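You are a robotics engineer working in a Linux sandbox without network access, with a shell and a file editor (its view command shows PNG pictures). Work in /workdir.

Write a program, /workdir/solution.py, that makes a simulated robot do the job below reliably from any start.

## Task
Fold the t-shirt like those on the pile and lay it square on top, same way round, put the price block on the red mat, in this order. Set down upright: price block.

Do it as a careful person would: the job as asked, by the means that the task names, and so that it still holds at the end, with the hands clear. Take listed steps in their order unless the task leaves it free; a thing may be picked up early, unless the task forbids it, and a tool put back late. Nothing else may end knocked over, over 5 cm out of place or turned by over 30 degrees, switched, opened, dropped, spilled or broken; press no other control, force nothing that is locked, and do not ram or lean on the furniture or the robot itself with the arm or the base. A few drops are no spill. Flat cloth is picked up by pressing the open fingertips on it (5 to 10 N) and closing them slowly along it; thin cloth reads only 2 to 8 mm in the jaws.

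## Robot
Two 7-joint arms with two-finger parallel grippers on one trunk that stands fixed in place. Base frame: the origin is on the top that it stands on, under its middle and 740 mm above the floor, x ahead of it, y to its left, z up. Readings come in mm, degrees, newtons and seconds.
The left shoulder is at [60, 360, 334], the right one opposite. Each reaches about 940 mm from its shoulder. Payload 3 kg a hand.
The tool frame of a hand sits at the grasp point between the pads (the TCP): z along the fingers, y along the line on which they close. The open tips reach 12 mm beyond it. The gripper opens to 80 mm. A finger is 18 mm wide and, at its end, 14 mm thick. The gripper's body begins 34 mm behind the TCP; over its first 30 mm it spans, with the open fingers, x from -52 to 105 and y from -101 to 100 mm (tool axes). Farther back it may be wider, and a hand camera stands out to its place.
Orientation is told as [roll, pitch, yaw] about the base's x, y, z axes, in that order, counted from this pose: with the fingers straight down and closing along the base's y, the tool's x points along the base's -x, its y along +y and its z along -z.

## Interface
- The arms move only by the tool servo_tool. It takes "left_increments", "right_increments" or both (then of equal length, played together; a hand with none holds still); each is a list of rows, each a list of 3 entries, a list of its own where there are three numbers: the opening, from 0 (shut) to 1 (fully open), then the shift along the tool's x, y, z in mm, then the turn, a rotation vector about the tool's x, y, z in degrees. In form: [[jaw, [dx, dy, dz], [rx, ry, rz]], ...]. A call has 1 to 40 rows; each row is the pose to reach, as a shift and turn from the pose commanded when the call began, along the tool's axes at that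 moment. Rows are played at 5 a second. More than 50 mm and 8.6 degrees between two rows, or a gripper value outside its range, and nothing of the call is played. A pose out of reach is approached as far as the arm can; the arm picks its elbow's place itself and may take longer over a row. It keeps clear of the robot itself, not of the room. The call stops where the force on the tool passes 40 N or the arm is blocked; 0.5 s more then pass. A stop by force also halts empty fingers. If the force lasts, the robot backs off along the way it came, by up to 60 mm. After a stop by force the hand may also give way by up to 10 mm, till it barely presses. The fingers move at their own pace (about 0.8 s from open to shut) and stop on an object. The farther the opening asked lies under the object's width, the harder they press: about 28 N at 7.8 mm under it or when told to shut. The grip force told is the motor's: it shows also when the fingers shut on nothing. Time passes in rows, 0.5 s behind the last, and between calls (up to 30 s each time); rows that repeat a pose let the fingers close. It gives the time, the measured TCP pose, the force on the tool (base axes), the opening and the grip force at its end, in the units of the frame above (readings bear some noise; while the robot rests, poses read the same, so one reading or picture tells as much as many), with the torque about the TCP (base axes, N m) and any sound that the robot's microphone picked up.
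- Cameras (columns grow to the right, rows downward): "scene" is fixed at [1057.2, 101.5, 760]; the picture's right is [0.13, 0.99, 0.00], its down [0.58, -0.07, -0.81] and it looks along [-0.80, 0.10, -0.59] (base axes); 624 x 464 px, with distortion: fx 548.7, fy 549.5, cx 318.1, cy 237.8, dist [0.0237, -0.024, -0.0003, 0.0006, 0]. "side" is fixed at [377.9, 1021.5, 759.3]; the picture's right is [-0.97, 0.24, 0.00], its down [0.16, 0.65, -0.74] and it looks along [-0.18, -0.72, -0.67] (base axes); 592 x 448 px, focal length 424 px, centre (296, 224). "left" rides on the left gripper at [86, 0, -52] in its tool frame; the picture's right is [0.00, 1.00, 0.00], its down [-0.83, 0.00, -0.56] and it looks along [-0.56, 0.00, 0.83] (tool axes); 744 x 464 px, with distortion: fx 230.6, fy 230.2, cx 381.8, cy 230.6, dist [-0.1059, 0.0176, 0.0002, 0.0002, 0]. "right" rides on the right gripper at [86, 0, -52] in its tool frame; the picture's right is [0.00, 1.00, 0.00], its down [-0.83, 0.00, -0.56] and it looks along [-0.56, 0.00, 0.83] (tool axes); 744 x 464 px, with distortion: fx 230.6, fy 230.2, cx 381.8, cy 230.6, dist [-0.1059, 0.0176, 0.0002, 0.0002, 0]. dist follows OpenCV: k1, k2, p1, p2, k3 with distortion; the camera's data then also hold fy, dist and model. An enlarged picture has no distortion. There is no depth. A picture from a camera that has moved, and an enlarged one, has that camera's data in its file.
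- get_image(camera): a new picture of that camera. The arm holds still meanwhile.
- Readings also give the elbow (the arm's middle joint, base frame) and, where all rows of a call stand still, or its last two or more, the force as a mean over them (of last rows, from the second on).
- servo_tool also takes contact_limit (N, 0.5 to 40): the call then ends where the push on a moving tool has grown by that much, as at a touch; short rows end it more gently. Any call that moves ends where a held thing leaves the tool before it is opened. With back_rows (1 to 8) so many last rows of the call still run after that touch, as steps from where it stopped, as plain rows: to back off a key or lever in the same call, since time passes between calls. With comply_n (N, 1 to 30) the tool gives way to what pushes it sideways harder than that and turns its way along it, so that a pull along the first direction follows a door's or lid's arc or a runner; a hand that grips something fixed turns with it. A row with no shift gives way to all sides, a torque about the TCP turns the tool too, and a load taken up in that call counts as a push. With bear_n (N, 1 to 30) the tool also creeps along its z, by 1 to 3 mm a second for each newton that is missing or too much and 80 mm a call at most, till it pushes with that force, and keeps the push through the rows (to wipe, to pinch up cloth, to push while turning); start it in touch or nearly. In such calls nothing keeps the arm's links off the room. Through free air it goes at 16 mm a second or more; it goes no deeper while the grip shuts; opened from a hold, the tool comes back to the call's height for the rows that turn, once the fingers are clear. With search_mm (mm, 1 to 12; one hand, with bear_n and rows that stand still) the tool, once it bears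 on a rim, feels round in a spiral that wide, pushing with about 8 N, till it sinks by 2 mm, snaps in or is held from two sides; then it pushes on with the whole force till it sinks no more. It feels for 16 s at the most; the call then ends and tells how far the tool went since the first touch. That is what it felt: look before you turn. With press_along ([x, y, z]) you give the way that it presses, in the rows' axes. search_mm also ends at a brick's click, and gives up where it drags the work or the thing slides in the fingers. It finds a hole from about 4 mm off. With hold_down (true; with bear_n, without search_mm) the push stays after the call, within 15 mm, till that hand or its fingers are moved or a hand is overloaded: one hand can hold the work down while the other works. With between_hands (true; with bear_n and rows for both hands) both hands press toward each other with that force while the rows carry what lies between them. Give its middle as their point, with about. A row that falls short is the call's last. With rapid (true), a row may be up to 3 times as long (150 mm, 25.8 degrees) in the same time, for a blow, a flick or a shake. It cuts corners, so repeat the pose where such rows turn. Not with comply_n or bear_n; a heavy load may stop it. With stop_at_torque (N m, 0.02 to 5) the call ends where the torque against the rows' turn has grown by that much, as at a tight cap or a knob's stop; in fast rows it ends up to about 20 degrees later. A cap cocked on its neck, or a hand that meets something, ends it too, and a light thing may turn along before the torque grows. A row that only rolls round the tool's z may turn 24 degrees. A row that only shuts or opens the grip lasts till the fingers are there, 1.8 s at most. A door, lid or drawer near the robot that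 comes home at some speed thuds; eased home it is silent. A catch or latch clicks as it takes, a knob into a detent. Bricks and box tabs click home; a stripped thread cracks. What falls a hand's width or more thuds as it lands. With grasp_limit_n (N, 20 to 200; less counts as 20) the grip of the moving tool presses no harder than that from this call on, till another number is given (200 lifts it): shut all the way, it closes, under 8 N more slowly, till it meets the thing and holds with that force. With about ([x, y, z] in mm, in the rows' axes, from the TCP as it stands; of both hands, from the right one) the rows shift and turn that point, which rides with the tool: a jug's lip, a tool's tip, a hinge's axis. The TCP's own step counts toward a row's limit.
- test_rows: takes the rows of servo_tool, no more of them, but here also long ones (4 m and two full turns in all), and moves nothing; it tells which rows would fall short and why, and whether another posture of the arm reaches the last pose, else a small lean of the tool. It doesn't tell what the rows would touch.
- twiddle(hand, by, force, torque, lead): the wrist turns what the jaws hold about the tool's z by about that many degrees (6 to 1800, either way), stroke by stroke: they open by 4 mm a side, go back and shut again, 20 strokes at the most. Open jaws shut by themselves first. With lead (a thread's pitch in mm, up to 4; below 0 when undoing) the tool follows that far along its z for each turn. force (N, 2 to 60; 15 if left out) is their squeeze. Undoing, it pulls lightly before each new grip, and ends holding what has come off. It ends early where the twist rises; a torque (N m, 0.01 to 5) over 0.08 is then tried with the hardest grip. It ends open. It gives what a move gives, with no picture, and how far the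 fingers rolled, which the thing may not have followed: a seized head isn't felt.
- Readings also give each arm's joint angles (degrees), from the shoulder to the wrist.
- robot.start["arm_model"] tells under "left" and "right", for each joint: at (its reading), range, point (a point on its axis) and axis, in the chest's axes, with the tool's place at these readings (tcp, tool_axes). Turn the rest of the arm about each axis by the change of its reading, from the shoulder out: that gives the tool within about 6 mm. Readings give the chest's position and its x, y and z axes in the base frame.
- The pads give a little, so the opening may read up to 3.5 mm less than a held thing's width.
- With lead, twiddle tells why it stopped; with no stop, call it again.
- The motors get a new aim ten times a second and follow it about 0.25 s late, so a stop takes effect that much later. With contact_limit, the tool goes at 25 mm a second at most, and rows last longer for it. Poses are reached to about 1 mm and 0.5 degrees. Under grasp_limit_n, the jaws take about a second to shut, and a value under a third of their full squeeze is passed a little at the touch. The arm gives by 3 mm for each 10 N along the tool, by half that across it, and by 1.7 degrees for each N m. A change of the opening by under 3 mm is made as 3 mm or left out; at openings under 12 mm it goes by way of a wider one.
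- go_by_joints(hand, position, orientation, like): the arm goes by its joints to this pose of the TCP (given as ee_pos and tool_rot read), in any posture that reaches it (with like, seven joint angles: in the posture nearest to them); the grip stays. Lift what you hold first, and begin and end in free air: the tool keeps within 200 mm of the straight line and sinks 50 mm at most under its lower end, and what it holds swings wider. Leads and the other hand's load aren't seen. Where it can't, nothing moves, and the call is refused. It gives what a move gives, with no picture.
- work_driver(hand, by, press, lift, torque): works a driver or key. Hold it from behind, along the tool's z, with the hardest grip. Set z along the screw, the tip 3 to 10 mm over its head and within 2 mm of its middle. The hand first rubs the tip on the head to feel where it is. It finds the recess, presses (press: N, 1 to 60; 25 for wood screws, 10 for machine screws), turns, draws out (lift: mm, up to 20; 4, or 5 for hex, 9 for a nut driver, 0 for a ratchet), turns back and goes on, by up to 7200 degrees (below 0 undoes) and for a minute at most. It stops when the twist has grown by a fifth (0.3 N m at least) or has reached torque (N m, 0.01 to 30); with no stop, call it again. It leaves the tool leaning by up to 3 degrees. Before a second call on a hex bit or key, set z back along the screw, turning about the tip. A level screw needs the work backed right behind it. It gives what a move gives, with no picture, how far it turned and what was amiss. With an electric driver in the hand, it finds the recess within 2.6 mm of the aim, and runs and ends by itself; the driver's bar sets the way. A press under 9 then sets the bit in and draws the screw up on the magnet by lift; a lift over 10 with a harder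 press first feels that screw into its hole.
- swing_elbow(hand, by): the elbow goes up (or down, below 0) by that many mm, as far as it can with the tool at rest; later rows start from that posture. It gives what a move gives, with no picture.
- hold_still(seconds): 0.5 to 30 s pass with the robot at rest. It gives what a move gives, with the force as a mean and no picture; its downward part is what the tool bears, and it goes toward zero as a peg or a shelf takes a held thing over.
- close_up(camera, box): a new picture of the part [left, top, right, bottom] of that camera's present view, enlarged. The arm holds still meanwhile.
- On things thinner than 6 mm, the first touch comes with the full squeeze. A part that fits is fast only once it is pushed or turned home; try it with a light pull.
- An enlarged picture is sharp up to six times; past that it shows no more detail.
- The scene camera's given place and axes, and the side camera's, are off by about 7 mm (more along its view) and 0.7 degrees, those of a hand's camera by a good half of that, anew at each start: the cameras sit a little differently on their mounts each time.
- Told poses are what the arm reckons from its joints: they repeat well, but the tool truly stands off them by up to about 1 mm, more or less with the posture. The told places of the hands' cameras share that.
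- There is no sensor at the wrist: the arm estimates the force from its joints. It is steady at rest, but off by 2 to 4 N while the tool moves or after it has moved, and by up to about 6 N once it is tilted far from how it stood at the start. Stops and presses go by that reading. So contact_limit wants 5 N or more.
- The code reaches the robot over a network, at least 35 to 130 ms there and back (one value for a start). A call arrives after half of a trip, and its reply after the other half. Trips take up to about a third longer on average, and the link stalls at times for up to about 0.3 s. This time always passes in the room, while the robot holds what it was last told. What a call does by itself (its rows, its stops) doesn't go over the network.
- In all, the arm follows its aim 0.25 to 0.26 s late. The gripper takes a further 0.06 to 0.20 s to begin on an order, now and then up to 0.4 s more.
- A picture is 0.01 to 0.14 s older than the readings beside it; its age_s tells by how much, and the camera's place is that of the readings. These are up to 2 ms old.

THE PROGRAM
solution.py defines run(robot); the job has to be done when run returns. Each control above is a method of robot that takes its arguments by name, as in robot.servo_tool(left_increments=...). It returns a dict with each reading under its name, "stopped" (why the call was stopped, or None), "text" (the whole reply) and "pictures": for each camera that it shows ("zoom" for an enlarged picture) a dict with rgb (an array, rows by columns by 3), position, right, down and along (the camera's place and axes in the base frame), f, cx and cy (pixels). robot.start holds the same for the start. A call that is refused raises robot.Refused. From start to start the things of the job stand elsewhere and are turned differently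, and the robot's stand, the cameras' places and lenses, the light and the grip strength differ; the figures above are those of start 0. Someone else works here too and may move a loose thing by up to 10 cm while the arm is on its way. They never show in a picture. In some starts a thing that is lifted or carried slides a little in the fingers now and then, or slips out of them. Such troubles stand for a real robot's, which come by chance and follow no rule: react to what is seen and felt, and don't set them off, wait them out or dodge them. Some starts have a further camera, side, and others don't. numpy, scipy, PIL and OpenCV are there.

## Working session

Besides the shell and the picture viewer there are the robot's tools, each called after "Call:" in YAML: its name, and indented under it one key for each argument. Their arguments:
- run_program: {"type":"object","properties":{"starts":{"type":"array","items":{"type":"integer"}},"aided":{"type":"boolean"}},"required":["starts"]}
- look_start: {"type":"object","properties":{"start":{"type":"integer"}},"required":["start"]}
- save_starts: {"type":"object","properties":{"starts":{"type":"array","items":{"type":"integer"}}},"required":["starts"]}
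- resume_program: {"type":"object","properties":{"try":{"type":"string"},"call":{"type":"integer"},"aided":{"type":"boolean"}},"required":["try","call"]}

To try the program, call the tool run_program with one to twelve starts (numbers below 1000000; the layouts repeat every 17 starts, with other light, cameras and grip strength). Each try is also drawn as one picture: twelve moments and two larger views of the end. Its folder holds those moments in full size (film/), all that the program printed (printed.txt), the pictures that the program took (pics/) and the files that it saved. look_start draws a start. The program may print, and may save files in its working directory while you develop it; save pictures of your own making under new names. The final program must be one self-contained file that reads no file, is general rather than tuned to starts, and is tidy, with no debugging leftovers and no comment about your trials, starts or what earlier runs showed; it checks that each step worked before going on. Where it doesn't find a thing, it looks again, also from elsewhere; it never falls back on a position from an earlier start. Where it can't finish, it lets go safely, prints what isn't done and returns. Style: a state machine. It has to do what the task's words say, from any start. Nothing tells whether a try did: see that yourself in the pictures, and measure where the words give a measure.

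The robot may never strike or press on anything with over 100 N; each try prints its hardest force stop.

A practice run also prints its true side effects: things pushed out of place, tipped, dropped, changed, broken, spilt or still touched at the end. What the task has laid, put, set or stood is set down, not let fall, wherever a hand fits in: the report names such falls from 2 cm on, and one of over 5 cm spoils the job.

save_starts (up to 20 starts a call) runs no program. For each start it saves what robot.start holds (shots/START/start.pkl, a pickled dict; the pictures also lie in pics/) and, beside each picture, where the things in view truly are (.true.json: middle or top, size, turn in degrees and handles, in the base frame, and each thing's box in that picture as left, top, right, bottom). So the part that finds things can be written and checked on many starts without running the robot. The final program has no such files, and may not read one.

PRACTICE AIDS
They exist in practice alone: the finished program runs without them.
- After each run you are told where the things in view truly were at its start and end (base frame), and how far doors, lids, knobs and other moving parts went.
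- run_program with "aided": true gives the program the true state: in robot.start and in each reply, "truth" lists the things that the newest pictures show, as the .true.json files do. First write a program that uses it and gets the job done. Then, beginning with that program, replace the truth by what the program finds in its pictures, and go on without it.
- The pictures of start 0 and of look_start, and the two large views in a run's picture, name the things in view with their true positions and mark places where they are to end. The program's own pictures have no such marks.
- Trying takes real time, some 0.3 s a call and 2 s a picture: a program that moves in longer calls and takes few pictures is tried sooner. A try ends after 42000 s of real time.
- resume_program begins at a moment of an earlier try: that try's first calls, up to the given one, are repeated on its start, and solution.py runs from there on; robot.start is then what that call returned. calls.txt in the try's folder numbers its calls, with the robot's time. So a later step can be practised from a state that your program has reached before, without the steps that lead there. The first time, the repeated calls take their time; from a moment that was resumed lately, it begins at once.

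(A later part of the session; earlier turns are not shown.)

View /tmp/m_a.png

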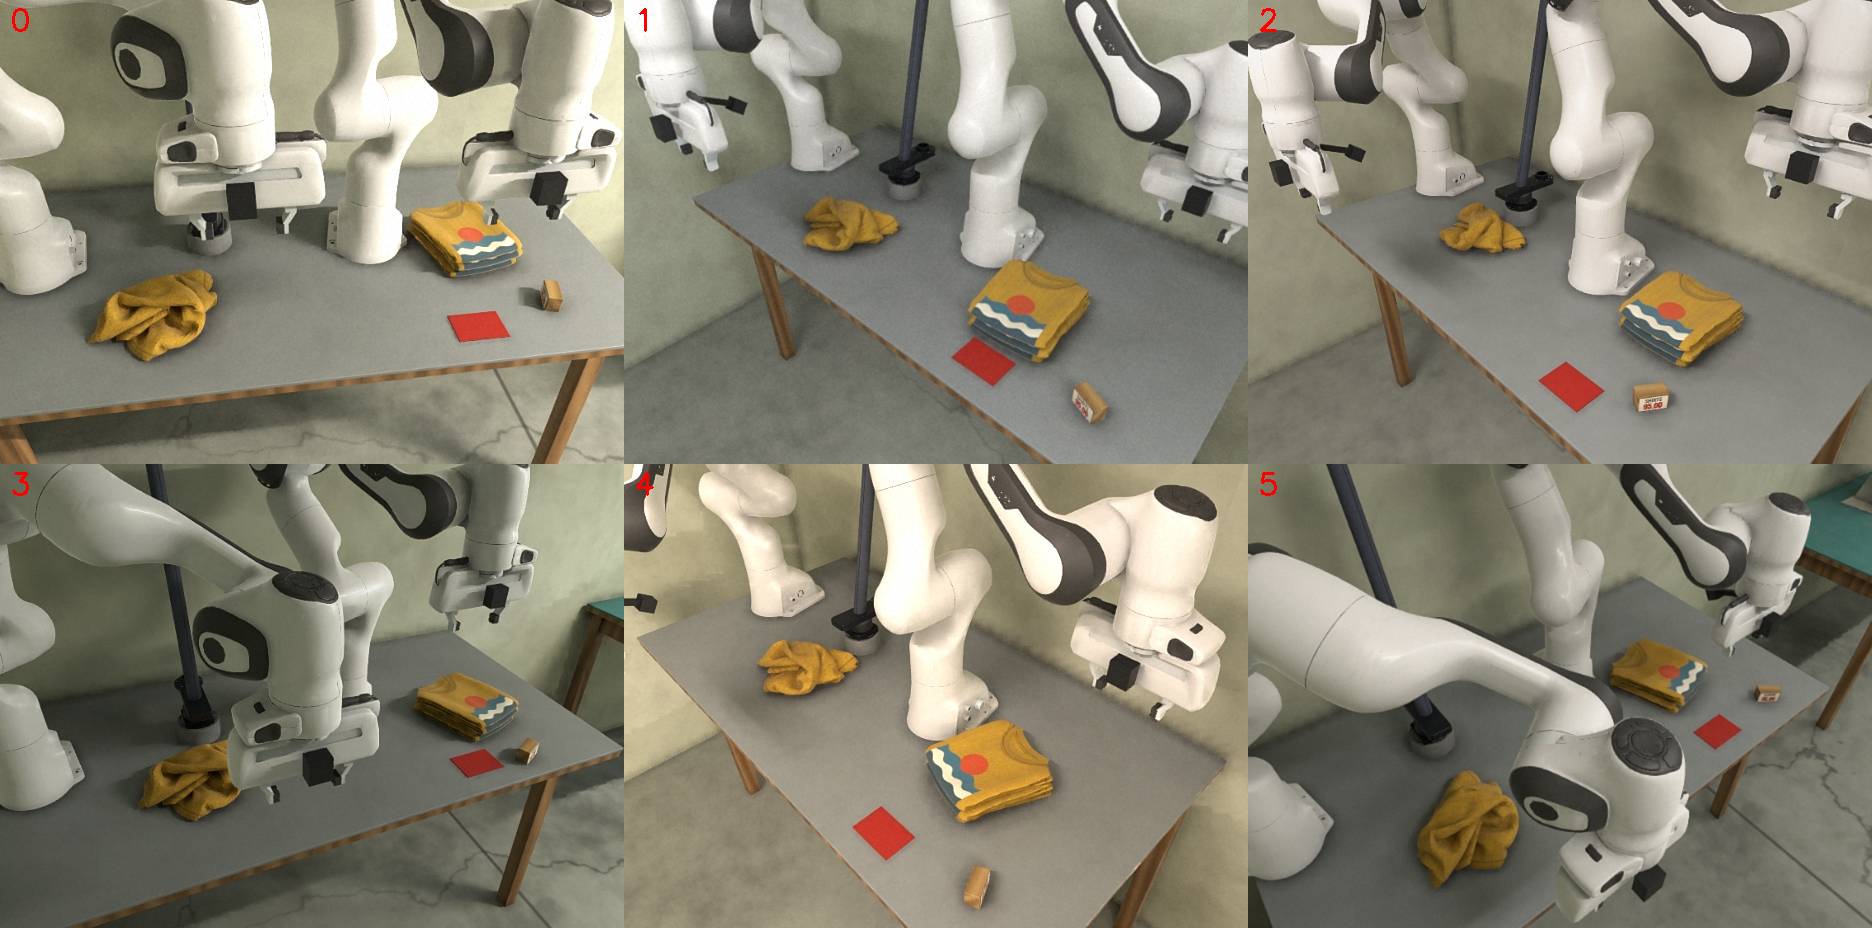

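View /tmp/m_b.png

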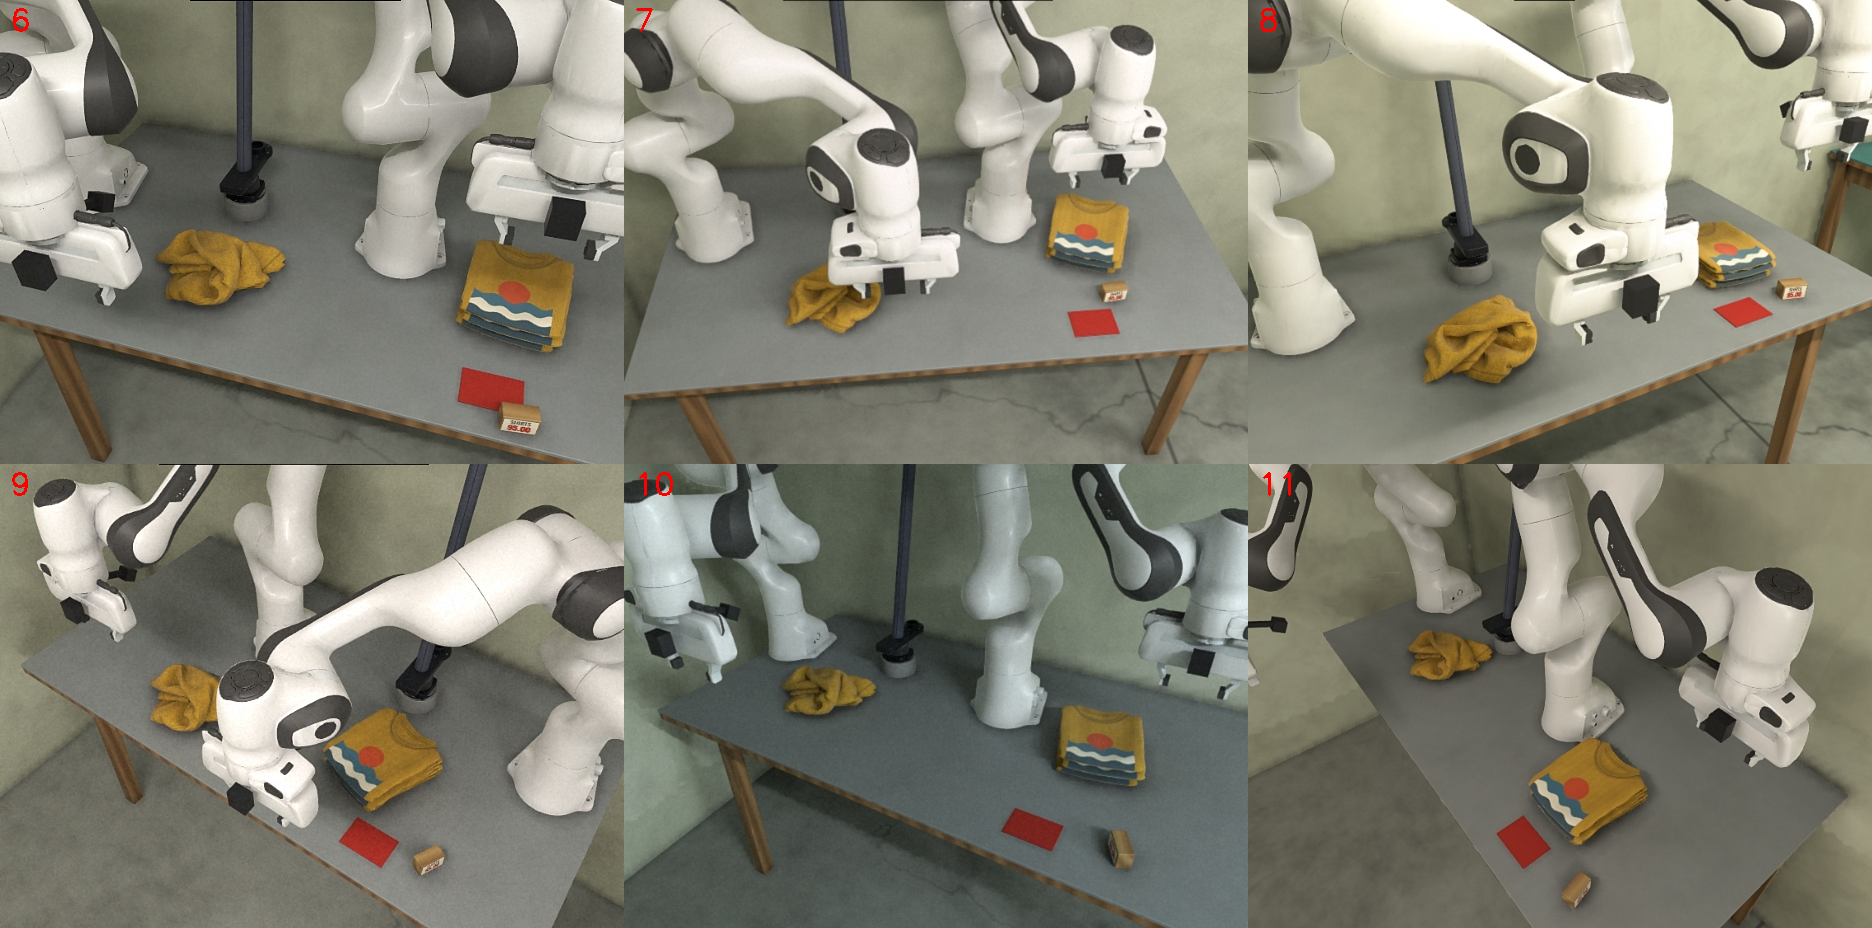

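View /tmp/m_c.png

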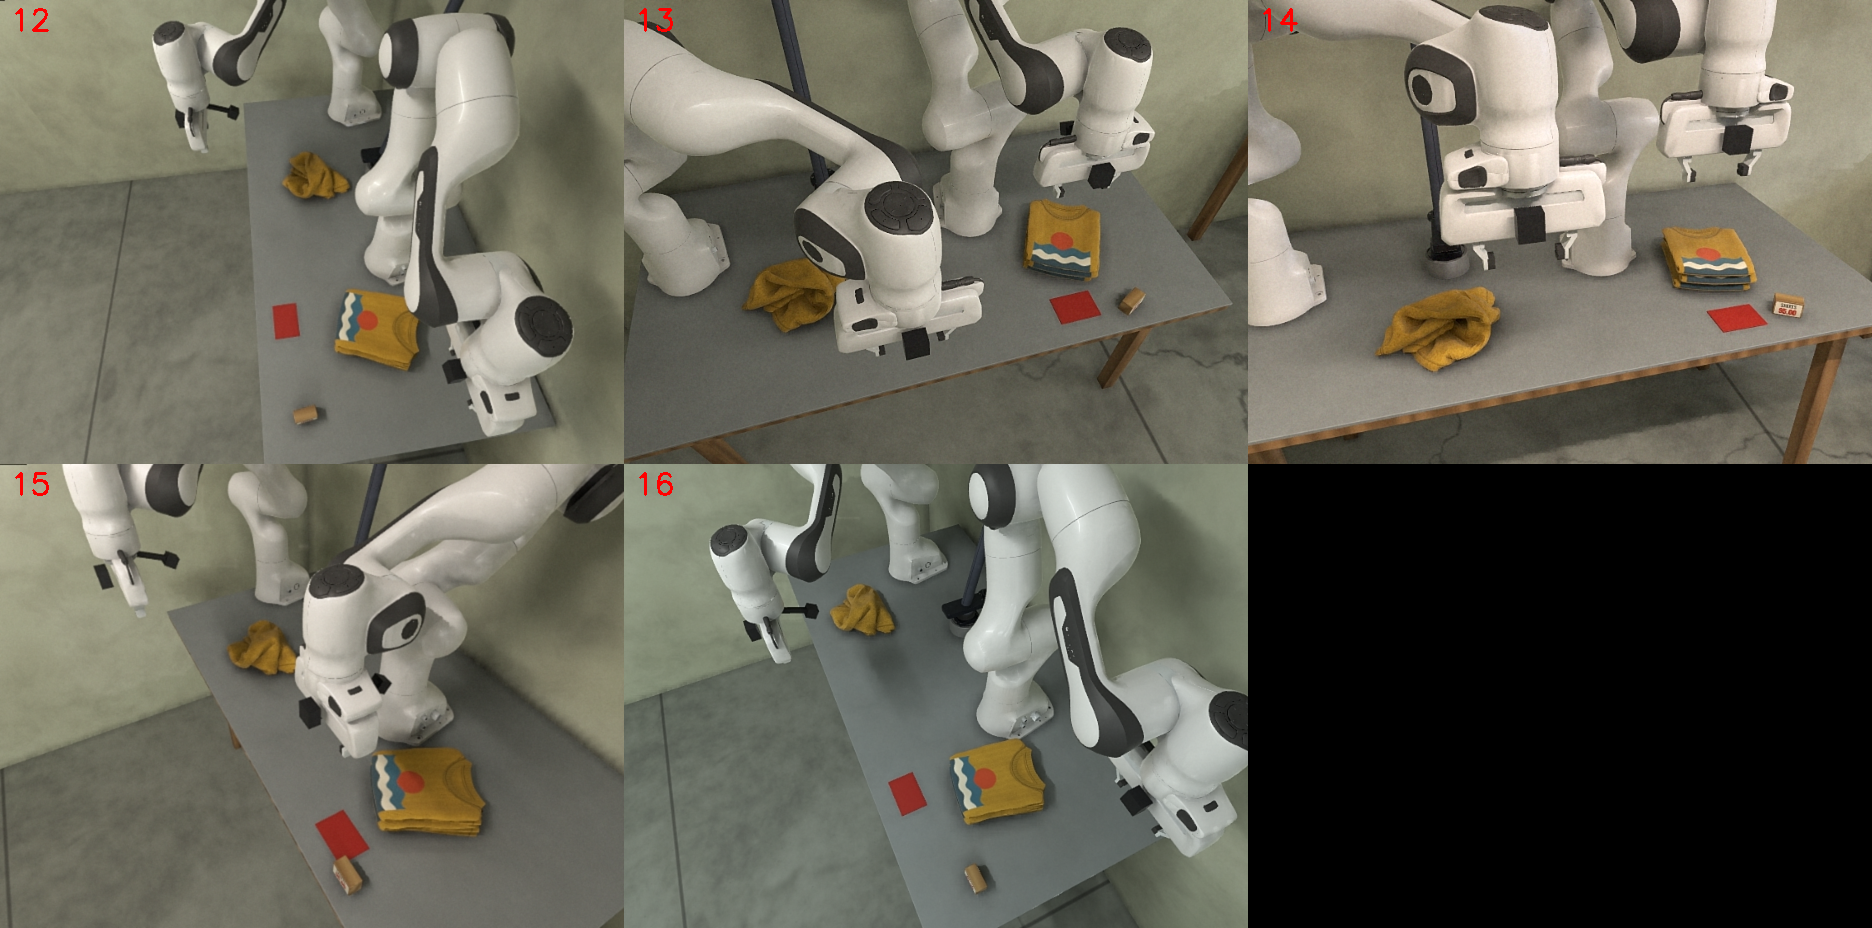

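```bash
cd /workdir; python3 -c "
import json,pickle,glob
for i in range(17):
    d=pickle.load(open(f'shots/{i}/start.pkl','rb'))
    print(i,'cams',list(d['pictures']),'scene',d['pictures']['scene']['position'],'chest',d['chest position'],d['chest axes'][0],'L',d['left_ee_pos'],'R',d['right_ee_pos'], d['arm_model']['left']['point'][0])
    seen={}
    for f in glob.glob(f'shots/{i}/pics/*.true.json'):
        for t in json.load(open(f))['things']:
            t.pop('box',None); seen[t['name']]=t
    for t in seen.values(): print('   ',t)
"
```

```text
0 cams ['scene', 'right', 'left', 'side'] scene [1057.2  101.5  760. ] chest [0.0, -0.0, 334.0] [1.0, -0.0002, 0.0] L [460.8, 475.3, 338.9] R [476.9, 89.9, 363.2] [60.0, 360.0, 0.0]
    {'name': 'yellow t-shirt', 'centre': [233.0, -87.0, 26.0], 'corners': [[348.0, -112.0, 5.0], [289.0, -3.0, 31.0], [126.0, -5.0, 7.0], [210.0, -199.0, 8.0]], 'top_z': 73.0, 'own_corners': [[215.0, -82.0, 1.0], [254.0, -136.0, 1.0], [279.0, -170.0, 5.0], [161.0, -20.0, 1.0]], 'lies_open': 0.24, 'neck': [244.0, -201.0, 1.0]}
    {'name': 'price block', 'centre': [302.0, 683.0, 18.0], 'size': [56.0, 28.0, 36.0], 'yaw': -17.0, 'tilt': 0, 'foot_top_z': [0.0, 36.0]}
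    {'name': 'red mat', 'top': [347.0, 515.0, 3.0], 'size': [100.0, 70.0], 'yaw': 90.0}
1 cams ['scene', 'right', 'left', 'side'] scene [872.5 942.9 735. ] chest [-0.1, -0.1, 334.2] [1.0, -0.0002, 0.0] L [68.9, 779.6, 267.4] R [556.8, 58.0, 335.2] [60.0, 360.0, 0.0]
    {'name': 'yellow t-shirt', 'centre': [241.0, 34.0, 26.0], 'corners': [[352.0, -1.0, 5.0], [309.0, 109.0, 23.0], [141.0, 124.0, 7.0], [208.0, -76.0, 8.0]], 'top_z': 73.0, 'own_corners': [[223.0, 40.0, 1.0], [257.0, -17.0, 1.0], [280.0, -53.0, 5.0], [174.0, 107.0, 1.0]], 'lies_open': 0.24, 'neck': [242.0, -81.0, 1.0]}
    {'name': 'price block', 'centre': [311.0, 762.0, 18.0], 'size': [56.0, 28.0, 36.0], 'yaw': -114.0, 'tilt': 0, 'foot_top_z': [0.0, 36.0]}
    {'name': 'red mat', 'top': [347.0, 565.0, 3.0], 'size': [100.0, 70.0], 'yaw': 90.0}
    {'name': 'folded yellow t-shirt', 'centre': [180.0, 554.0, 10.0], 'size': [189.0, 229.0, 21.0], 'yaw': 94.0, 'tilt': 0, 'foot_top_z': [-2.0, 22.0]}
2 cams ['scene', 'right', 'left', 'side'] scene [ 810.5 1024.7  679.8] chest [-0.1, -0.0, 334.0] [1.0, -0.0002, 0.0] L [68.7, 779.9, 358.7] R [561.4, 92.3, 278.5] [60.0, 360.0, 0.0]
    {'name': 'yellow t-shirt', 'centre': [146.0, 8.0, 26.0], 'corners': [[235.0, 54.0, 31.0], [92.0, 131.0, 7.0], [71.0, -79.0, 8.0], [233.0, -70.0, 5.0]], 'top_z': 73.0, 'own_corners': [[132.0, 21.0, 1.0], [140.0, -46.0, 1.0], [146.0, -87.0, 5.0], [115.0, 102.0, 1.0]], 'lies_open': 0.24, 'neck': [100.0, -98.0, 1.0]}
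    {'name': 'price block', 'centre': [277.0, 688.0, 18.0], 'size': [56.0, 28.0, 36.0], 'yaw': -33.0, 'tilt': 0, 'foot_top_z': [0.0, 36.0]}
    {'name': 'red mat', 'top': [347.0, 565.0, 3.0], 'size': [100.0, 70.0], 'yaw': 90.0}
    {'name': 'folded yellow t-shirt', 'centre': [55.0, 599.0, 10.0], 'size': [189.0, 229.0, 21.0], 'yaw': 89.0, 'tilt': 0, 'foot_top_z': [-2.0, 22.0]}
3 cams ['scene', 'right', 'left', 'side'] scene [1030.1 -116.4  751.4] chest [0.1, -0.0, 334.0] [1.0, 0.0, 0.0] L [325.9, 499.5, 356.3] R [556.1, 62.5, 281.6] [60.0, 360.0, 0.0]
    {'name': 'yellow t-shirt', 'centre': [176.0, -32.0, 26.0], 'corners': [[285.0, -74.0, 5.0], [243.0, 43.0, 31.0], [83.0, 66.0, 7.0], [135.0, -139.0, 8.0]], 'top_z': 73.0, 'own_corners': [[159.0, -24.0, 1.0], [189.0, -83.0, 1.0], [208.0, -121.0, 5.0], [114.0, 46.0, 1.0]], 'lies_open': 0.24, 'neck': [169.0, -146.0, 1.0]}
    {'name': 'price block', 'centre': [372.0, 685.0, 18.0], 'size': [56.0, 28.0, 36.0], 'yaw': 116.0, 'tilt': 0, 'foot_top_z': [0.0, 36.0]}
    {'name': 'red mat', 'top': [347.0, 565.0, 3.0], 'size': [100.0, 70.0], 'yaw': 90.0}
    {'name': 'folded yellow t-shirt', 'centre': [158.0, 651.0, 10.0], 'size': [189.0, 229.0, 21.0], 'yaw': 108.0, 'tilt': 0, 'foot_top_z': [-2.0, 22.0]}
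4 cams ['scene', 'right', 'left', 'side'] scene [ 657.7 1008.5  811.5] chest [-0.1, -0.1, 334.1] [1.0, -0.0002, 0.0] L [68.4, 779.0, 332.3] R [578.3, 91.4, 302.6] [60.0, 360.0, 0.0]
    {'name': 'yellow t-shirt', 'centre': [179.0, -6.0, 26.0], 'corners': [[296.0, -14.0, 5.0], [221.0, 85.0, 31.0], [61.0, 59.0, 7.0], [172.0, -121.0, 8.0]], 'top_z': 73.0, 'own_corners': [[160.0, -4.0, 1.0], [207.0, -52.0, 1.0], [237.0, -81.0, 5.0], [97.0, 49.0, 1.0]], 'lies_open': 0.24, 'neck': [207.0, -118.0, 1.0]}
    {'name': 'price block', 'centre': [309.0, 718.0, 18.0], 'size': [56.0, 28.0, 36.0], 'yaw': -155.0, 'tilt': 0, 'foot_top_z': [0.0, 36.0]}
    {'name': 'red mat', 'top': [347.0, 515.0, 3.0], 'size': [100.0, 70.0], 'yaw': 90.0}
    {'name': 'folded yellow t-shirt', 'centre': [102.0, 565.0, 10.0], 'size': [189.0, 229.0, 21.0], 'yaw': 70.0, 'tilt': 0, 'foot_top_z': [-2.0, 22.0]}
5 cams ['scene', 'right', 'left', 'side'] scene [ 802.  -252.5  925.1] chest [-0.0, 0.0, 334.1] [1.0, -0.0002, 0.0] L [399.6, 541.5, 294.7] R [608.9, 8.8, 273.0] [60.0, 360.0, 0.0]
    {'name': 'yellow t-shirt', 'centre': [248.0, -52.0, 26.0], 'corners': [[365.0, -55.0, 5.0], [286.0, 41.0, 31.0], [127.0, 9.0, 7.0], [245.0, -166.0, 8.0]], 'top_z': 73.0, 'own_corners': [[229.0, -50.0, 1.0], [277.0, -96.0, 1.0], [308.0, -125.0, 5.0], [164.0, 1.0, 1.0]], 'lies_open': 0.24, 'neck': [280.0, -162.0, 1.0]}
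    {'name': 'price block', 'centre': [399.0, 756.0, 18.0], 'size': [56.0, 28.0, 36.0], 'yaw': -127.0, 'tilt': 0, 'foot_top_z': [0.0, 36.0]}
    {'name': 'red mat', 'top': [397.0, 565.0, 3.0], 'size': [100.0, 70.0], 'yaw': 90.0}
    {'name': 'folded yellow t-shirt', 'centre': [167.0, 570.0, 10.0], 'size': [189.0, 229.0, 21.0], 'yaw': 106.0, 'tilt': 0, 'foot_top_z': [-2.0, 22.0]}
6 cams ['scene', 'right', 'left', 'side'] scene [984.9 470.  810.6] chest [0.0, 0.0, 334.1] [1.0, -0.0002, 0.0] L [406.3, 569.6, 364.9] R [565.5, 18.6, 286.1] [60.0, 360.0, 0.0]
    {'name': 'yellow t-shirt', 'centre': [213.0, 25.0, 26.0], 'corners': [[295.0, 83.0, 31.0], [143.0, 141.0, 7.0], [149.0, -70.0, 8.0], [309.0, -40.0, 5.0]], 'top_z': 73.0, 'own_corners': [[198.0, 37.0, 1.0], [214.0, -28.0, 1.0], [225.0, -69.0, 5.0], [170.0, 115.0, 1.0]], 'lies_open': 0.24, 'neck': [180.0, -85.0, 1.0]}
    {'name': 'price block', 'centre': [398.0, 606.0, 18.0], 'size': [56.0, 28.0, 36.0], 'yaw': 98.0, 'tilt': 0, 'foot_top_z': [0.0, 36.0]}
    {'name': 'red mat', 'top': [347.0, 565.0, 3.0], 'size': [100.0, 70.0], 'yaw': 90.0}
    {'name': 'folded yellow t-shirt', 'centre': [128.0, 598.0, 31.0], 'size': [189.0, 229.0, 21.0], 'yaw': 84.0, 'tilt': 0, 'foot_top_z': [18.0, 43.0]}
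7 cams ['scene', 'right', 'left', 'side'] scene [1222.9  104.7 1111.5] chest [-0.1, 0.0, 334.2] [1.0, 0.0, 0.0] L [339.2, 482.4, 363.0] R [552.9, 89.2, 339.9] [60.0, 360.0, 0.0]
    {'name': 'yellow t-shirt', 'centre': [258.0, -45.0, 26.0], 'corners': [[375.0, -42.0, 5.0], [291.0, 50.0, 31.0], [135.0, 9.0, 7.0], [262.0, -160.0, 8.0]], 'top_z': 73.0, 'own_corners': [[239.0, -45.0, 1.0], [290.0, -88.0, 1.0], [322.0, -115.0, 5.0], [171.0, 3.0, 1.0]], 'lies_open': 0.24, 'neck': [296.0, -154.0, 1.0]}
    {'name': 'price block', 'centre': [326.0, 578.0, 18.0], 'size': [56.0, 28.0, 36.0], 'yaw': 95.0, 'tilt': 0, 'foot_top_z': [0.0, 36.0]}
    {'name': 'red mat', 'top': [397.0, 515.0, 3.0], 'size': [100.0, 70.0], 'yaw': 90.0}
    {'name': 'folded yellow t-shirt', 'centre': [130.0, 566.0, 10.0], 'size': [189.0, 229.0, 21.0], 'yaw': 66.0, 'tilt': 0, 'foot_top_z': [-2.0, 22.0]}
8 cams ['scene', 'right', 'left', 'side'] scene [1070.  -281.1  684.4] chest [0.2, -0.2, 334.0] [1.0, -0.0002, 0.0] L [456.6, 523.9, 348.3] R [621.4, 7.1, 280.0] [60.0, 360.0, 0.0]
    {'name': 'yellow t-shirt', 'centre': [254.0, -52.0, 26.0], 'corners': [[369.0, -75.0, 5.0], [314.0, 30.0, 23.0], [145.0, 27.0, 7.0], [233.0, -165.0, 8.0]], 'top_z': 73.0, 'own_corners': [[236.0, -47.0, 1.0], [276.0, -101.0, 1.0], [302.0, -134.0, 5.0], [180.0, 14.0, 1.0]], 'lies_open': 0.24, 'neck': [268.0, -166.0, 1.0]}
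    {'name': 'price block', 'centre': [396.0, 600.0, 18.0], 'size': [56.0, 28.0, 36.0], 'yaw': 73.0, 'tilt': 0, 'foot_top_z': [0.0, 36.0]}
    {'name': 'red mat', 'top': [397.0, 465.0, 3.0], 'size': [100.0, 70.0], 'yaw': 90.0}
    {'name': 'folded yellow t-shirt', 'centre': [203.0, 551.0, 10.0], 'size': [189.0, 229.0, 21.0], 'yaw': 85.0, 'tilt': 0, 'foot_top_z': [-2.0, 22.0]}
9 cams ['scene', 'right', 'left', 'side'] scene [ 968.2  392.7 1111.2] chest [-0.1, -0.1, 334.0] [1.0, 0.0, 0.0] L [581.5, 6.1, 277.8] R [463.6, -486.0, 318.9] [60.0, 360.0, 0.0]
    {'name': 'yellow t-shirt', 'centre': [315.0, -424.0, 26.0], 'corners': [[420.0, -476.0, 5.0], [395.0, -361.0, 23.0], [231.0, -319.0, 7.0], [265.0, -527.0, 8.0]], 'top_z': 73.0, 'own_corners': [[299.0, -415.0, 1.0], [324.0, -477.0, 1.0], [340.0, -516.0, 5.0], [261.0, -341.0, 1.0]], 'lies_open': 0.24, 'neck': [298.0, -538.0, 1.0]}
    {'name': 'price block', 'centre': [372.0, 234.0, 18.0], 'size': [56.0, 28.0, 36.0], 'yaw': -26.0, 'tilt': 0, 'foot_top_z': [0.0, 36.0]}
    {'name': 'red mat', 'top': [397.0, 115.0, 3.0], 'size': [100.0, 70.0], 'yaw': 90.0}
    {'name': 'folded yellow t-shirt', 'centre': [219.0, 45.0, 31.0], 'size': [189.0, 229.0, 21.0], 'yaw': 72.0, 'tilt': 0, 'foot_top_z': [18.0, 43.0]}
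10 cams ['scene', 'right', 'left', 'side'] scene [1070.9  748.5  722.9] chest [-0.2, 0.1, 334.1] [1.0, -0.0002, 0.0] L [192.8, 757.6, 266.9] R [623.0, 18.0, 312.7] [60.0, 360.0, 0.0]
    {'name': 'yellow t-shirt', 'centre': [217.0, -90.0, 26.0], 'corners': [[325.0, -137.0, 5.0], [288.0, -19.0, 31.0], [128.0, 11.0, 7.0], [173.0, -196.0, 8.0]], 'top_z': 73.0, 'own_corners': [[200.0, -82.0, 1.0], [228.0, -143.0, 1.0], [246.0, -181.0, 5.0], [159.0, -10.0, 1.0]], 'lies_open': 0.24, 'neck': [206.0, -205.0, 1.0]}
    {'name': 'price block', 'centre': [381.0, 722.0, 18.0], 'size': [56.0, 28.0, 36.0], 'yaw': 26.0, 'tilt': 0, 'foot_top_z': [0.0, 36.0]}
    {'name': 'red mat', 'top': [397.0, 565.0, 3.0], 'size': [100.0, 70.0], 'yaw': 90.0}
    {'name': 'folded yellow t-shirt', 'centre': [94.0, 603.0, 10.0], 'size': [189.0, 229.0, 21.0], 'yaw': 102.0, 'tilt': 0, 'foot_top_z': [-2.0, 22.0]}
11 cams ['scene', 'right', 'left', 'side'] scene [ 573.  1003.9  895.3] chest [-0.3, 0.0, 334.0] [1.0, -0.0002, 0.0] L [69.3, 779.3, 320.7] R [636.4, 1.2, 259.4] [60.0, 360.0, 0.0]
    {'name': 'yellow t-shirt', 'centre': [184.0, -61.0, 26.0], 'corners': [[301.0, -69.0, 5.0], [226.0, 30.0, 31.0], [66.0, 3.0, 7.0], [178.0, -176.0, 8.0]], 'top_z': 73.0, 'own_corners': [[165.0, -59.0, 1.0], [212.0, -107.0, 1.0], [242.0, -136.0, 5.0], [102.0, -6.0, 1.0]], 'lies_open': 0.24, 'neck': [213.0, -173.0, 1.0]}
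    {'name': 'price block', 'centre': [329.0, 719.0, 18.0], 'size': [56.0, 28.0, 36.0], 'yaw': -167.0, 'tilt': 0, 'foot_top_z': [0.0, 36.0]}
    {'name': 'red mat', 'top': [347.0, 565.0, 3.0], 'size': [100.0, 70.0], 'yaw': 90.0}
    {'name': 'folded yellow t-shirt', 'centre': [159.0, 564.0, 10.0], 'size': [189.0, 229.0, 21.0], 'yaw': 89.0, 'tilt': 0, 'foot_top_z': [-2.0, 22.0]}
12 cams ['scene', 'right', 'left', 'side'] scene [ 349.6  880.6 1007.2] chest [-0.2, 0.1, 333.9] [1.0, 0.0, 0.0] L [68.8, 779.9, 305.7] R [554.9, 71.8, 316.5] [60.0, 360.0, 0.0]
    {'name': 'yellow t-shirt', 'centre': [241.0, -1.0, 26.0], 'corners': [[358.0, -2.0, 5.0], [278.0, 93.0, 31.0], [120.0, 57.0, 7.0], [241.0, -115.0, 8.0]], 'top_z': 73.0, 'own_corners': [[222.0, 0.0, 1.0], [272.0, -45.0, 1.0], [303.0, -73.0, 5.0], [157.0, 50.0, 1.0]], 'lies_open': 0.24, 'neck': [276.0, -110.0, 1.0]}
    {'name': 'price block', 'centre': [372.0, 766.0, 18.0], 'size': [56.0, 28.0, 36.0], 'yaw': -173.0, 'tilt': 0, 'foot_top_z': [0.0, 36.0]}
    {'name': 'red mat', 'top': [397.0, 515.0, 3.0], 'size': [100.0, 70.0], 'yaw': 90.0}
    {'name': 'folded yellow t-shirt', 'centre': [138.0, 582.0, 10.0], 'size': [189.0, 229.0, 21.0], 'yaw': 67.0, 'tilt': 0, 'foot_top_z': [-2.0, 22.0]}
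13 cams ['scene', 'right', 'left', 'side'] scene [892.9  45.5 956.2] chest [-0.0, 0.1, 334.1] [1.0, 0.0, 0.0] L [333.0, 479.8, 341.0] R [555.9, 100.3, 331.0] [60.0, 360.0, 0.0]
    {'name': 'yellow t-shirt', 'centre': [184.0, -95.0, 26.0], 'corners': [[289.0, -148.0, 5.0], [259.0, -27.0, 31.0], [101.0, 11.0, 7.0], [134.0, -198.0, 8.0]], 'top_z': 73.0, 'own_corners': [[168.0, -86.0, 1.0], [192.0, -148.0, 1.0], [208.0, -187.0, 5.0], [131.0, -12.0, 1.0]], 'lies_open': 0.24, 'neck': [167.0, -209.0, 1.0]}
    {'name': 'price block', 'centre': [425.0, 641.0, 18.0], 'size': [56.0, 28.0, 36.0], 'yaw': 118.0, 'tilt': 0, 'foot_top_z': [0.0, 36.0]}
    {'name': 'red mat', 'top': [397.0, 515.0, 3.0], 'size': [100.0, 70.0], 'yaw': 90.0}
    {'name': 'folded yellow t-shirt', 'centre': [208.0, 558.0, 10.0], 'size': [189.0, 229.0, 21.0], 'yaw': 61.0, 'tilt': 0, 'foot_top_z': [-2.0, 22.0]}
14 cams ['scene', 'right', 'left', 'side'] scene [1103.8   10.8  674.8] chest [0.2, 0.1, 334.0] [1.0, -0.0002, 0.0] L [412.6, 430.6, 364.5] R [527.4, 104.6, 329.9] [60.0, 360.0, 0.0]
    {'name': 'yellow t-shirt', 'centre': [238.0, -13.0, 26.0], 'corners': [[349.0, -49.0, 5.0], [301.0, 65.0, 31.0], [139.0, 79.0, 7.0], [203.0, -122.0, 8.0]], 'top_z': 73.0, 'own_corners': [[220.0, -6.0, 1.0], [254.0, -64.0, 1.0], [275.0, -100.0, 5.0], [172.0, 61.0, 1.0]], 'lies_open': 0.24, 'neck': [238.0, -128.0, 1.0]}
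    {'name': 'price block', 'centre': [355.0, 674.0, 18.0], 'size': [56.0, 28.0, 36.0], 'yaw': -122.0, 'tilt': 0, 'foot_top_z': [0.0, 36.0]}
    {'name': 'red mat', 'top': [347.0, 565.0, 3.0], 'size': [100.0, 70.0], 'yaw': 90.0}
    {'name': 'folded yellow t-shirt', 'centre': [149.0, 591.0, 52.0], 'size': [189.0, 229.0, 21.0], 'yaw': 75.0, 'tilt': 0, 'foot_top_z': [42.0, 62.0]}
15 cams ['scene', 'right', 'left', 'side'] scene [599.  913.3 804.2] chest [-0.0, -0.1, 334.1] [1.0, -0.0002, 0.0] L [340.2, 500.9, 256.3] R [545.9, 32.7, 322.6] [60.0, 360.0, 0.0]
    {'name': 'yellow t-shirt', 'centre': [237.0, -55.0, 26.0], 'corners': [[326.0, -9.0, 31.0], [183.0, 68.0, 7.0], [162.0, -142.0, 8.0], [325.0, -133.0, 5.0]], 'top_z': 73.0, 'own_corners': [[223.0, -42.0, 1.0], [231.0, -109.0, 1.0], [237.0, -150.0, 5.0], [206.0, 38.0, 1.0]], 'lies_open': 0.24, 'neck': [191.0, -161.0, 1.0]}
    {'name': 'price block', 'centre': [384.0, 644.0, 18.0], 'size': [56.0, 28.0, 36.0], 'yaw': -89.0, 'tilt': 0, 'foot_top_z': [0.0, 36.0]}
    {'name': 'red mat', 'top': [347.0, 565.0, 3.0], 'size': [100.0, 70.0], 'yaw': 90.0}
    {'name': 'folded yellow t-shirt', 'centre': [140.0, 573.0, 10.0], 'size': [189.0, 229.0, 21.0], 'yaw': 60.0, 'tilt': 0, 'foot_top_z': [-2.0, 22.0]}
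16 cams ['scene', 'right', 'left', 'side'] scene [ 471.5  858.7 1020.6] chest [-0.0, -0.1, 334.0] [1.0, -0.0002, 0.0] L [68.7, 780.3, 337.8] R [550.8, 100.4, 283.4] [60.0, 360.0, 0.0]
    {'name': 'yellow t-shirt', 'centre': [290.0, -196.0, 26.0], 'corners': [[389.0, -258.0, 5.0], [370.0, -135.0, 31.0], [216.0, -83.0, 7.0], [230.0, -293.0, 8.0]], 'top_z': 73.0, 'own_corners': [[274.0, -185.0, 1.0], [293.0, -249.0, 1.0], [305.0, -289.0, 5.0], [244.0, -108.0, 1.0]], 'lies_open': 0.24, 'neck': [262.0, -307.0, 1.0]}
    {'name': 'price block', 'centre': [334.0, 724.0, 18.0], 'size': [56.0, 28.0, 36.0], 'yaw': 92.0, 'tilt': 0, 'foot_top_z': [0.0, 36.0]}
    {'name': 'red mat', 'top': [397.0, 465.0, 3.0], 'size': [100.0, 70.0], 'yaw': 90.0}
    {'name': 'folded yellow t-shirt', 'centre': [171.0, 547.0, 10.0], 'size': [189.0, 229.0, 21.0], 'yaw': 77.0, 'tilt': 0, 'foot_top_z': [-2.0, 22.0]}
```

```bash
mkdir -p /workdir/dev && cd /workdir && cat > dev/base.py <<'EOF'
import time, pickle
import cv2
import numpy as np
from scipy.spatial.transform import Rotation as Rot

DOWN = np.diag([-1.0, 1.0, -1.0])
HANDS = ("left", "right")

def rpy(roll=0.0, pitch=0.0, yaw=0.0):
    return Rot.from_euler("xyz", [roll, pitch, yaw], degrees=True).as_matrix() @ DOWN

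class Bot:
    def __init__(self, robot):
        self.robot = robot
        self.r = robot.start
        self.jaw = {h: (1.0 if self.r[h+"_finger_gap"] > 70 else 0.0 if self.r[h+"_grip_force"]>5 else self.r[h+"_finger_gap"]/80) for h in HANDS}
        self.n = 0
    def pos(self, h): return np.array(self.r[h + "_ee_pos"], float)
    def rot(self, h): return rpy(*self.r[h + "_tool_rot"])
    def show(self, tag=""):
        r = self.r
        print(tag, "t", r["clock"], "stop", r["stopped"], *[(h[0], r[h+"_ee_pos"], r[h+"_tool_rot"], "F", r[h+"_contact_force"], "gap", r[h+"_finger_gap"], r[h+"_grip_force"]) for h in HANDS])
    def truth(self):
        for t in self.r.get("truth", []) or []:
            print("   ", t)
    def play(self, paths, **kw):
        """paths: hand -> list of (jaw, pos, R)"""
        n = max(len(p) for p in paths.values())
        for i in range(0, n, 40):
            args = {}
            for h, path in paths.items():
                path = list(path) + [path[-1]] * (n - len(path))
                p0, R0 = self.pos(h), self.rot(h)
                args[h + "_increments"] = [[float(j), (R0.T @ (p - p0)).tolist(), Rot.from_matrix(R0.T @ R).as_rotvec(degrees=True).tolist()] for j, p, R in path[i:i+40]]
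                self.jaw[h] = path[min(i+39, n-1)][0]
            self.r = self.robot.servo_tool(**args, **kw)
            if self.r["stopped"]:
                print("STOPPED", self.r["stopped"])
                break
        return self.r
    def move(self, step=40.0, turn=7.5, hold=0, opts={}, **goals):
        """goals: hand -> list of waypoints (pos, R[, jaw])"""
        goals = {h: (g if isinstance(g, list) else [g]) for h, g in goals.items()}
        cur = {h: (self.pos(h), self.rot(h), self.jaw[h]) for h in goals}
        paths = {h: [] for h in goals}
        for k in range(max(len(g) for g in goals.values())):
            nxt = {}
            for h, g in goals.items():
                w = g[min(k, len(g)-1)]
                nxt[h] = (np.array(w[0], float) if w[0] is not None else cur[h][0], w[1] if w[1] is not None else cur[h][1], w[2] if len(w) > 2 else cur[h][2])
            n = max(1, *[int(np.ceil(max(np.linalg.norm(nxt[h][0]-cur[h][0])/step, np.degrees(Rot.from_matrix(cur[h][1].T @ nxt[h][1]).magnitude())/turn))) for h in goals])
            for h in goals:
                rv = Rot.from_matrix(cur[h][1].T @ nxt[h][1]).as_rotvec()
                for i in range(1, n+1):
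                    s = i / n
                    paths[h].append((nxt[h][2], cur[h][0] + s*(nxt[h][0]-cur[h][0]), cur[h][1] @ Rot.from_rotvec(s*rv).as_matrix()))
            cur = nxt
        for h in goals: paths[h] += [paths[h][-1]] * hold
        return self.play(paths, **opts)
    def pic(self, cam, name=None):
        self.r = {**self.r, **self.robot.get_image(camera=cam)}
        p = self.r["pictures"][cam]
        if name: pickle.dump((p, self.r.get("truth")), open(name + ".pkl", "wb"))
        return p
    def zoom(self, cam, box, name=None):
        r = self.robot.close_up(camera=cam, box=box)
        p = r["pictures"]["zoom"]
        if name: pickle.dump((p, r.get("truth")), open(name + ".pkl", "wb"))
        return p
EOF
cat > dev/e1.py <<'EOF'
def run(robot):
    b = Bot(robot)
    print(robot.start.keys()); print(robot.start.get("truth"))
    t=time.time()
    b.move(right=([330,-90,350], rpy(0,30,0)), left=([300,560,350], rpy(0,30,0)))
    print("real", time.time()-t); b.show(); print(b.r["text"]); print(b.r.keys(), b.r.get("pictures",{}).keys())
    t=time.time()
    b.pic("right","r1"); b.pic("left","l1"); b.pic("scene","s1")
    print("real", time.time()-t); b.show(); b.truth()
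    b.zoom("right",[260,130,500,330],"rz")
    b.zoom("left",[260,130,500,330],"lz")
    t=time.time()
    b.r = robot.hold_still(seconds=2)
    print("real", time.time()-t); b.show()
EOF
cat dev/base.py dev/e1.py > solution.py
```

```text
(no output)
```

Call:
run_program:
  starts: [0]
  aided: true

```text
start 0: the program ran to its end; ended at 5 s after 7 calls; force stops 0; side effects: none; picture: runs/002_start0/film.png
truly, at the start (base frame, mm): yellow t-shirt middle [233.0, -87.0, 26.0], its own corners (two of the hem, then the upper outer ends) [[215.0, -82.0, 1.0], [254.0, -136.0, 1.0], [279.0, -170.0, 5.0], [161.0, -20.0, 1.0]], the middle of its top edge [244.0, -201.0, 1.0], 24% lying open; price block middle [302.0, 683.0, 18.0], turned -17.0 degrees; red mat top [347.0, 515.0, 3.0], turned 90.0 degrees
truly, at the end (base frame, mm): yellow t-shirt middle [233.0, -87.0, 26.0], its own corners (two of the hem, then the upper outer ends) [[215.0, -82.0, 1.0], [254.0, -136.0, 1.0], [279.0, -170.0, 5.0], [161.0, -20.0, 1.0]], the middle of its top edge [244.0, -201.0, 1.0], 24% lying open; price block middle [302.0, 683.0, 18.0], turned -17.0 degrees; red mat top [347.0, 515.0, 3.0], turned 90.0 degrees; folded yellow t-shirt middle [92.0, 570.0, 52.0], turned 102.0 degrees; folded yellow t-shirt middle [86.0, 571.0, 31.0], turned 104.0 degrees; folded yellow t-shirt middle [81.0, 563.0, 10.0], turned 101.0 degrees
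_elbow: [-4.9, 343.2, 654.1]
right_ee_pos: [329.6, -89.4, 350.0]
right_tool_rot: [0.3, 29.7, 0.1]
right_contact_force: [-1.1, 1.2, 0.9]
right_ft_torque: [0.0, 0.19, 0.2]
right_finger_gap: 79.9
right_grip_force: 0.1
right_joint angles: [-0.9, -18.1, 33.7, 130.2, 24.1, 92.2, 24.2]
right_elbow: [27.9, -314.1, 656.0]
left joints allow a turn about the tool's z of: [250.0, -210.0]
right joints allow a turn about the tool's z of: [120.0, -240.0]
chest position: [0.0, -0.0, 334.0]
chest axes: [[1.0, -0.0001, 0.0], [0.0001, 1.0, 0.0], [0.0, 0.0, 1.0]]
dict_keys(['stopped', 'text', 'clock', 'left_ee_pos', 'left_tool_rot', 'left_contact_force', 'left_ft_torque', 'left_finger_gap', 'left_grip_force', 'left_joint angles', 'left_elbow', 'right_ee_pos', 'right_tool_rot', 'right_contact_force', 'right_ft_torque', 'right_finger_gap', 'right_grip_force', 'right_joint angles', 'right_elbow', "left joints allow a turn about the tool's z of", "right joints allow a turn about the tool's z of", 'chest position', 'chest axes', 'truth', 'pictures']) dict_keys([])
real 2.4247641563415527
 t 1.8 stop None ('l', [299.6, 560.5, 349.8], [0.0, 29.8, 0.0], 'F', [0.0, 0.3, 1.2], 'gap', 79.9, 0.1) ('r', [329.6, -89.4, 350.0], [0.3, 29.7, 0.1], 'F', [-1.1, 1.2, 0.9], 'gap', 79.9, 0.1)
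    {'name': 'yellow t-shirt', 'centre': [233.0, -87.0, 26.0], 'corners': [[348.0, -112.0, 5.0], [289.0, -3.0, 31.0], [126.0, -5.0, 7.0], [210.0, -199.0, 8.0]], 'top_z': 73.0, 'own_corners': [[215.0, -82.0, 1.0], [254.0, -136.0, 1.0], [279.0, -170.0, 5.0], [161.0, -20.0, 1.0]], 'lies_open': 0.24, 'neck': [244.0, -201.0, 1.0]}
    {'name': 'price block', 'centre': [302.0, 683.0, 18.0], 'size': [56.0, 28.0, 36.0], 'yaw': -17.0, 'tilt': 0, 'foot_top_z': [0.0, 36.0]}
    {'name': 'red mat', 'top': [347.0, 515.0, 3.0], 'size': [100.0, 70.0], 'yaw': 90.0}
    {'name': 'folded yellow t-shirt', 'centre': [92.0, 570.0, 52.0], 'size': [189.0, 229.0, 21.0], 'yaw': 102.0, 'tilt': 0, 'foot_top_z': [42.0, 62.0]}
    {'name': 'folded yellow t-shirt', 'centre': [86.0, 571.0, 31.0], 'size': [189.0, 229.0, 21.0], 'yaw': 104.0, 'tilt': 0, 'foot_top_z': [18.0, 43.0]}
    {'name': 'folded yellow t-shirt', 'centre': [81.0, 563.0, 10.0], 'size': [189.0, 229.0, 21.0], 'yaw': 101.0, 'tilt': 0, 'foot_top_z': [-2.0, 22.0]}
real 1.4120593070983887
 t 4.7 stop None ('l', [299.9, 560.4, 349.6], [0.1, 29.9, 0.1], 'F', [0.0, 0.4, 1.2], 'gap', 79.9, 0.0) ('r', [329.8, -89.2, 350.0], [0.0, 29.8, 0.1], 'F', [-1.3, 1.5, 0.8], 'gap', 79.9, 0.1)
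```

```bash
cd /workdir; ls -R runs/002_start0; cat runs/002_start0/printed.txt; cat runs/002_start0/calls.txt
```

```text
runs/002_start0:
calls.txt
film
film.png
l1.pkl
lz.pkl
pics
printed.txt
r1.pkl
rz.pkl
s1.pkl
solution.py

runs/002_start0/film:
00_0s.png
01_0s.png
02_0s.png
03_2s.png
04_2s.png
05_2s.png
06_2s.png
07_2s.png
08_2s.png
09_5s.png
10_5s.png
11_5s.png

runs/002_start0/pics:
000_left.json
000_left.png
000_right.json
000_right.png
000_scene.json
000_scene.png
000_side.json
000_side.png
002_right.json
002_right.png
003_left.json
003_left.png
004_scene.json
004_scene.png
005_zoom.json
005_zoom.png
006_zoom.json
006_zoom.png
dict_keys(['stopped', 'text', 'clock', 'left_ee_pos', 'left_tool_rot', 'left_contact_force', 'left_ft_torque', 'left_finger_gap', 'left_grip_force', 'left_joint angles', 'left_elbow', 'right_ee_pos', 'right_tool_rot', 'right_contact_force', 'right_ft_torque', 'right_finger_gap', 'right_grip_force', 'right_joint angles', 'right_elbow', 'chest position', 'chest axes', 'truth', 'pictures', 'arm_model'])
[{'name': 'yellow t-shirt', 'centre': [233.0, -87.0, 26.0], 'corners': [[348.0, -112.0, 5.0], [289.0, -3.0, 31.0], [126.0, -5.0, 7.0], [210.0, -199.0, 8.0]], 'top_z': 73.0, 'own_corners': [[215.0, -82.0, 1.0], [254.0, -136.0, 1.0], [279.0, -170.0, 5.0], [161.0, -20.0, 1.0]], 'lies_open': 0.24, 'neck': [244.0, -201.0, 1.0]}, {'name': 'price block', 'centre': [302.0, 683.0, 18.0], 'size': [56.0, 28.0, 36.0], 'yaw': -17.0, 'tilt': 0, 'foot_top_z': [0.0, 36.0]}, {'name': 'red mat', 'top': [347.0, 515.0, 3.0], 'size': [100.0, 70.0], 'yaw': 90.0}]
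real 1.1610255241394043
 t 1.8 stop None ('l', [299.6, 560.5, 349.8], [0.0, 29.8, 0.0], 'F', [0.0, 0.3, 1.2], 'gap', 79.9, 0.1) ('r', [329.6, -89.4, 350.0], [0.3, 29.7, 0.1], 'F', [-1.1, 1.2, 0.9], 'gap', 79.9, 0.1)
clock: 1.8
left_ee_pos: [299.6, 560.5, 349.8]
left_tool_rot: [0.0, 29.8, 0.0]
left_contact_force: [0.0, 0.3, 1.2]
left_ft_torque: [0.08, -0.28, 0.02]
left_finger_gap: 79.9
left_grip_force: 0.1
left_joint angles: [-22.8, -26.3, -6.7, 140.7, -16.4, 92.4, -24.8]
left_elbow: [-4.9, 343.2, 654.1]
right_ee_pos: [329.6, -89.4, 350.0]
right_tool_rot: [0.3, 29.7, 0.1]
right_contact_force: [-1.1, 1.2, 0.9]
right_ft_torque: [0.0, 0.19, 0.2]
right_finger_gap: 79.9
right_grip_force: 0.1
right_joint angles: [-0.9, -18.1, 33.7, 130.2, 24.1, 92.2, 24.2]
right_elbow: [27.9, -314.1, 656.0]
left joints allow a turn about the tool's z of: [250.0, -210.0]
right joints allow a turn about the tool's z of: [120.0, -240.0]
chest position: [0.0, -0.0, 334.0]
chest axes: [[1.0, -0.0001, 0.0], [0.0001, 1.0, 0.0], [0.0, 0.0, 1.0]]
dict_keys(['stopped', 'text', 'clock', 'left_ee_pos', 'left_tool_rot', 'left_contact_force', 'left_ft_torque', 'left_finger_gap', 'left_grip_force', 'left_joint angles', 'left_elbow', 'right_ee_pos', 'right_tool_rot', 'right_contact_force', 'right_ft_torque', 'right_finger_gap', 'right_grip_force', 'right_joint angles', 'right_elbow', "left joints allow a turn about the tool's z of", "right joints allow a turn about the tool's z of", 'chest position', 'chest axes', 'truth', 'pictures']) dict_keys([])
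real 2.4247641563415527
 t 1.8 stop None ('l', [299.6, 560.5, 349.8], [0.0, 29.8, 0.0], 'F', [0.0, 0.3, 1.2], 'gap', 79.9, 0.1) ('r', [329.6, -89.4, 350.0], [0.3, 29.7, 0.1], 'F', [-1.1, 1.2, 0.9], 'gap', 79.9, 0.1)
    {'name': 'yellow t-shirt', 'centre': [233.0, -87.0, 26.0], 'corners': [[348.0, -112.0, 5.0], [289.0, -3.0, 31.0], [126.0, -5.0, 7.0], [210.0, -199.0, 8.0]], 'top_z': 73.0, 'own_corners': [[215.0, -82.0, 1.0], [254.0, -136.0, 1.0], [279.0, -170.0, 5.0], [161.0, -20.0, 1.0]], 'lies_open': 0.24, 'neck': [244.0, -201.0, 1.0]}
    {'name': 'price block', 'centre': [302.0, 683.0, 18.0], 'size': [56.0, 28.0, 36.0], 'yaw': -17.0, 'tilt': 0, 'foot_top_z': [0.0, 36.0]}
    {'name': 'red mat', 'top': [347.0, 515.0, 3.0], 'size': [100.0, 70.0], 'yaw': 90.0}
    {'name': 'folded yellow t-shirt', 'centre': [92.0, 570.0, 52.0], 'size': [189.0, 229.0, 21.0], 'yaw': 102.0, 'tilt': 0, 'foot_top_z': [42.0, 62.0]}
    {'name': 'folded yellow t-shirt', 'centre': [86.0, 571.0, 31.0], 'size': [189.0, 229.0, 21.0], 'yaw': 104.0, 'tilt': 0, 'foot_top_z': [18.0, 43.0]}
    {'name': 'folded yellow t-shirt', 'centre': [81.0, 563.0, 10.0], 'size': [189.0, 229.0, 21.0], 'yaw': 101.0, 'tilt': 0, 'foot_top_z': [-2.0, 22.0]}
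real 1.4120593070983887
 t 4.7 stop None ('l', [299.9, 560.4, 349.6], [0.1, 29.9, 0.1], 'F', [0.0, 0.4, 1.2], 'gap', 79.9, 0.0) ('r', [329.8, -89.2, 350.0], [0.0, 29.8, 0.1], 'F', [-1.3, 1.5, 0.8], 'gap', 79.9, 0.1)
1 1.8 s servo_tool
2 1.9 s get_image
3 1.9 s get_image
4 2.0 s get_image
5 2.0 s close_up
6 2.1 s close_up
7 4.7 s hold_still
```

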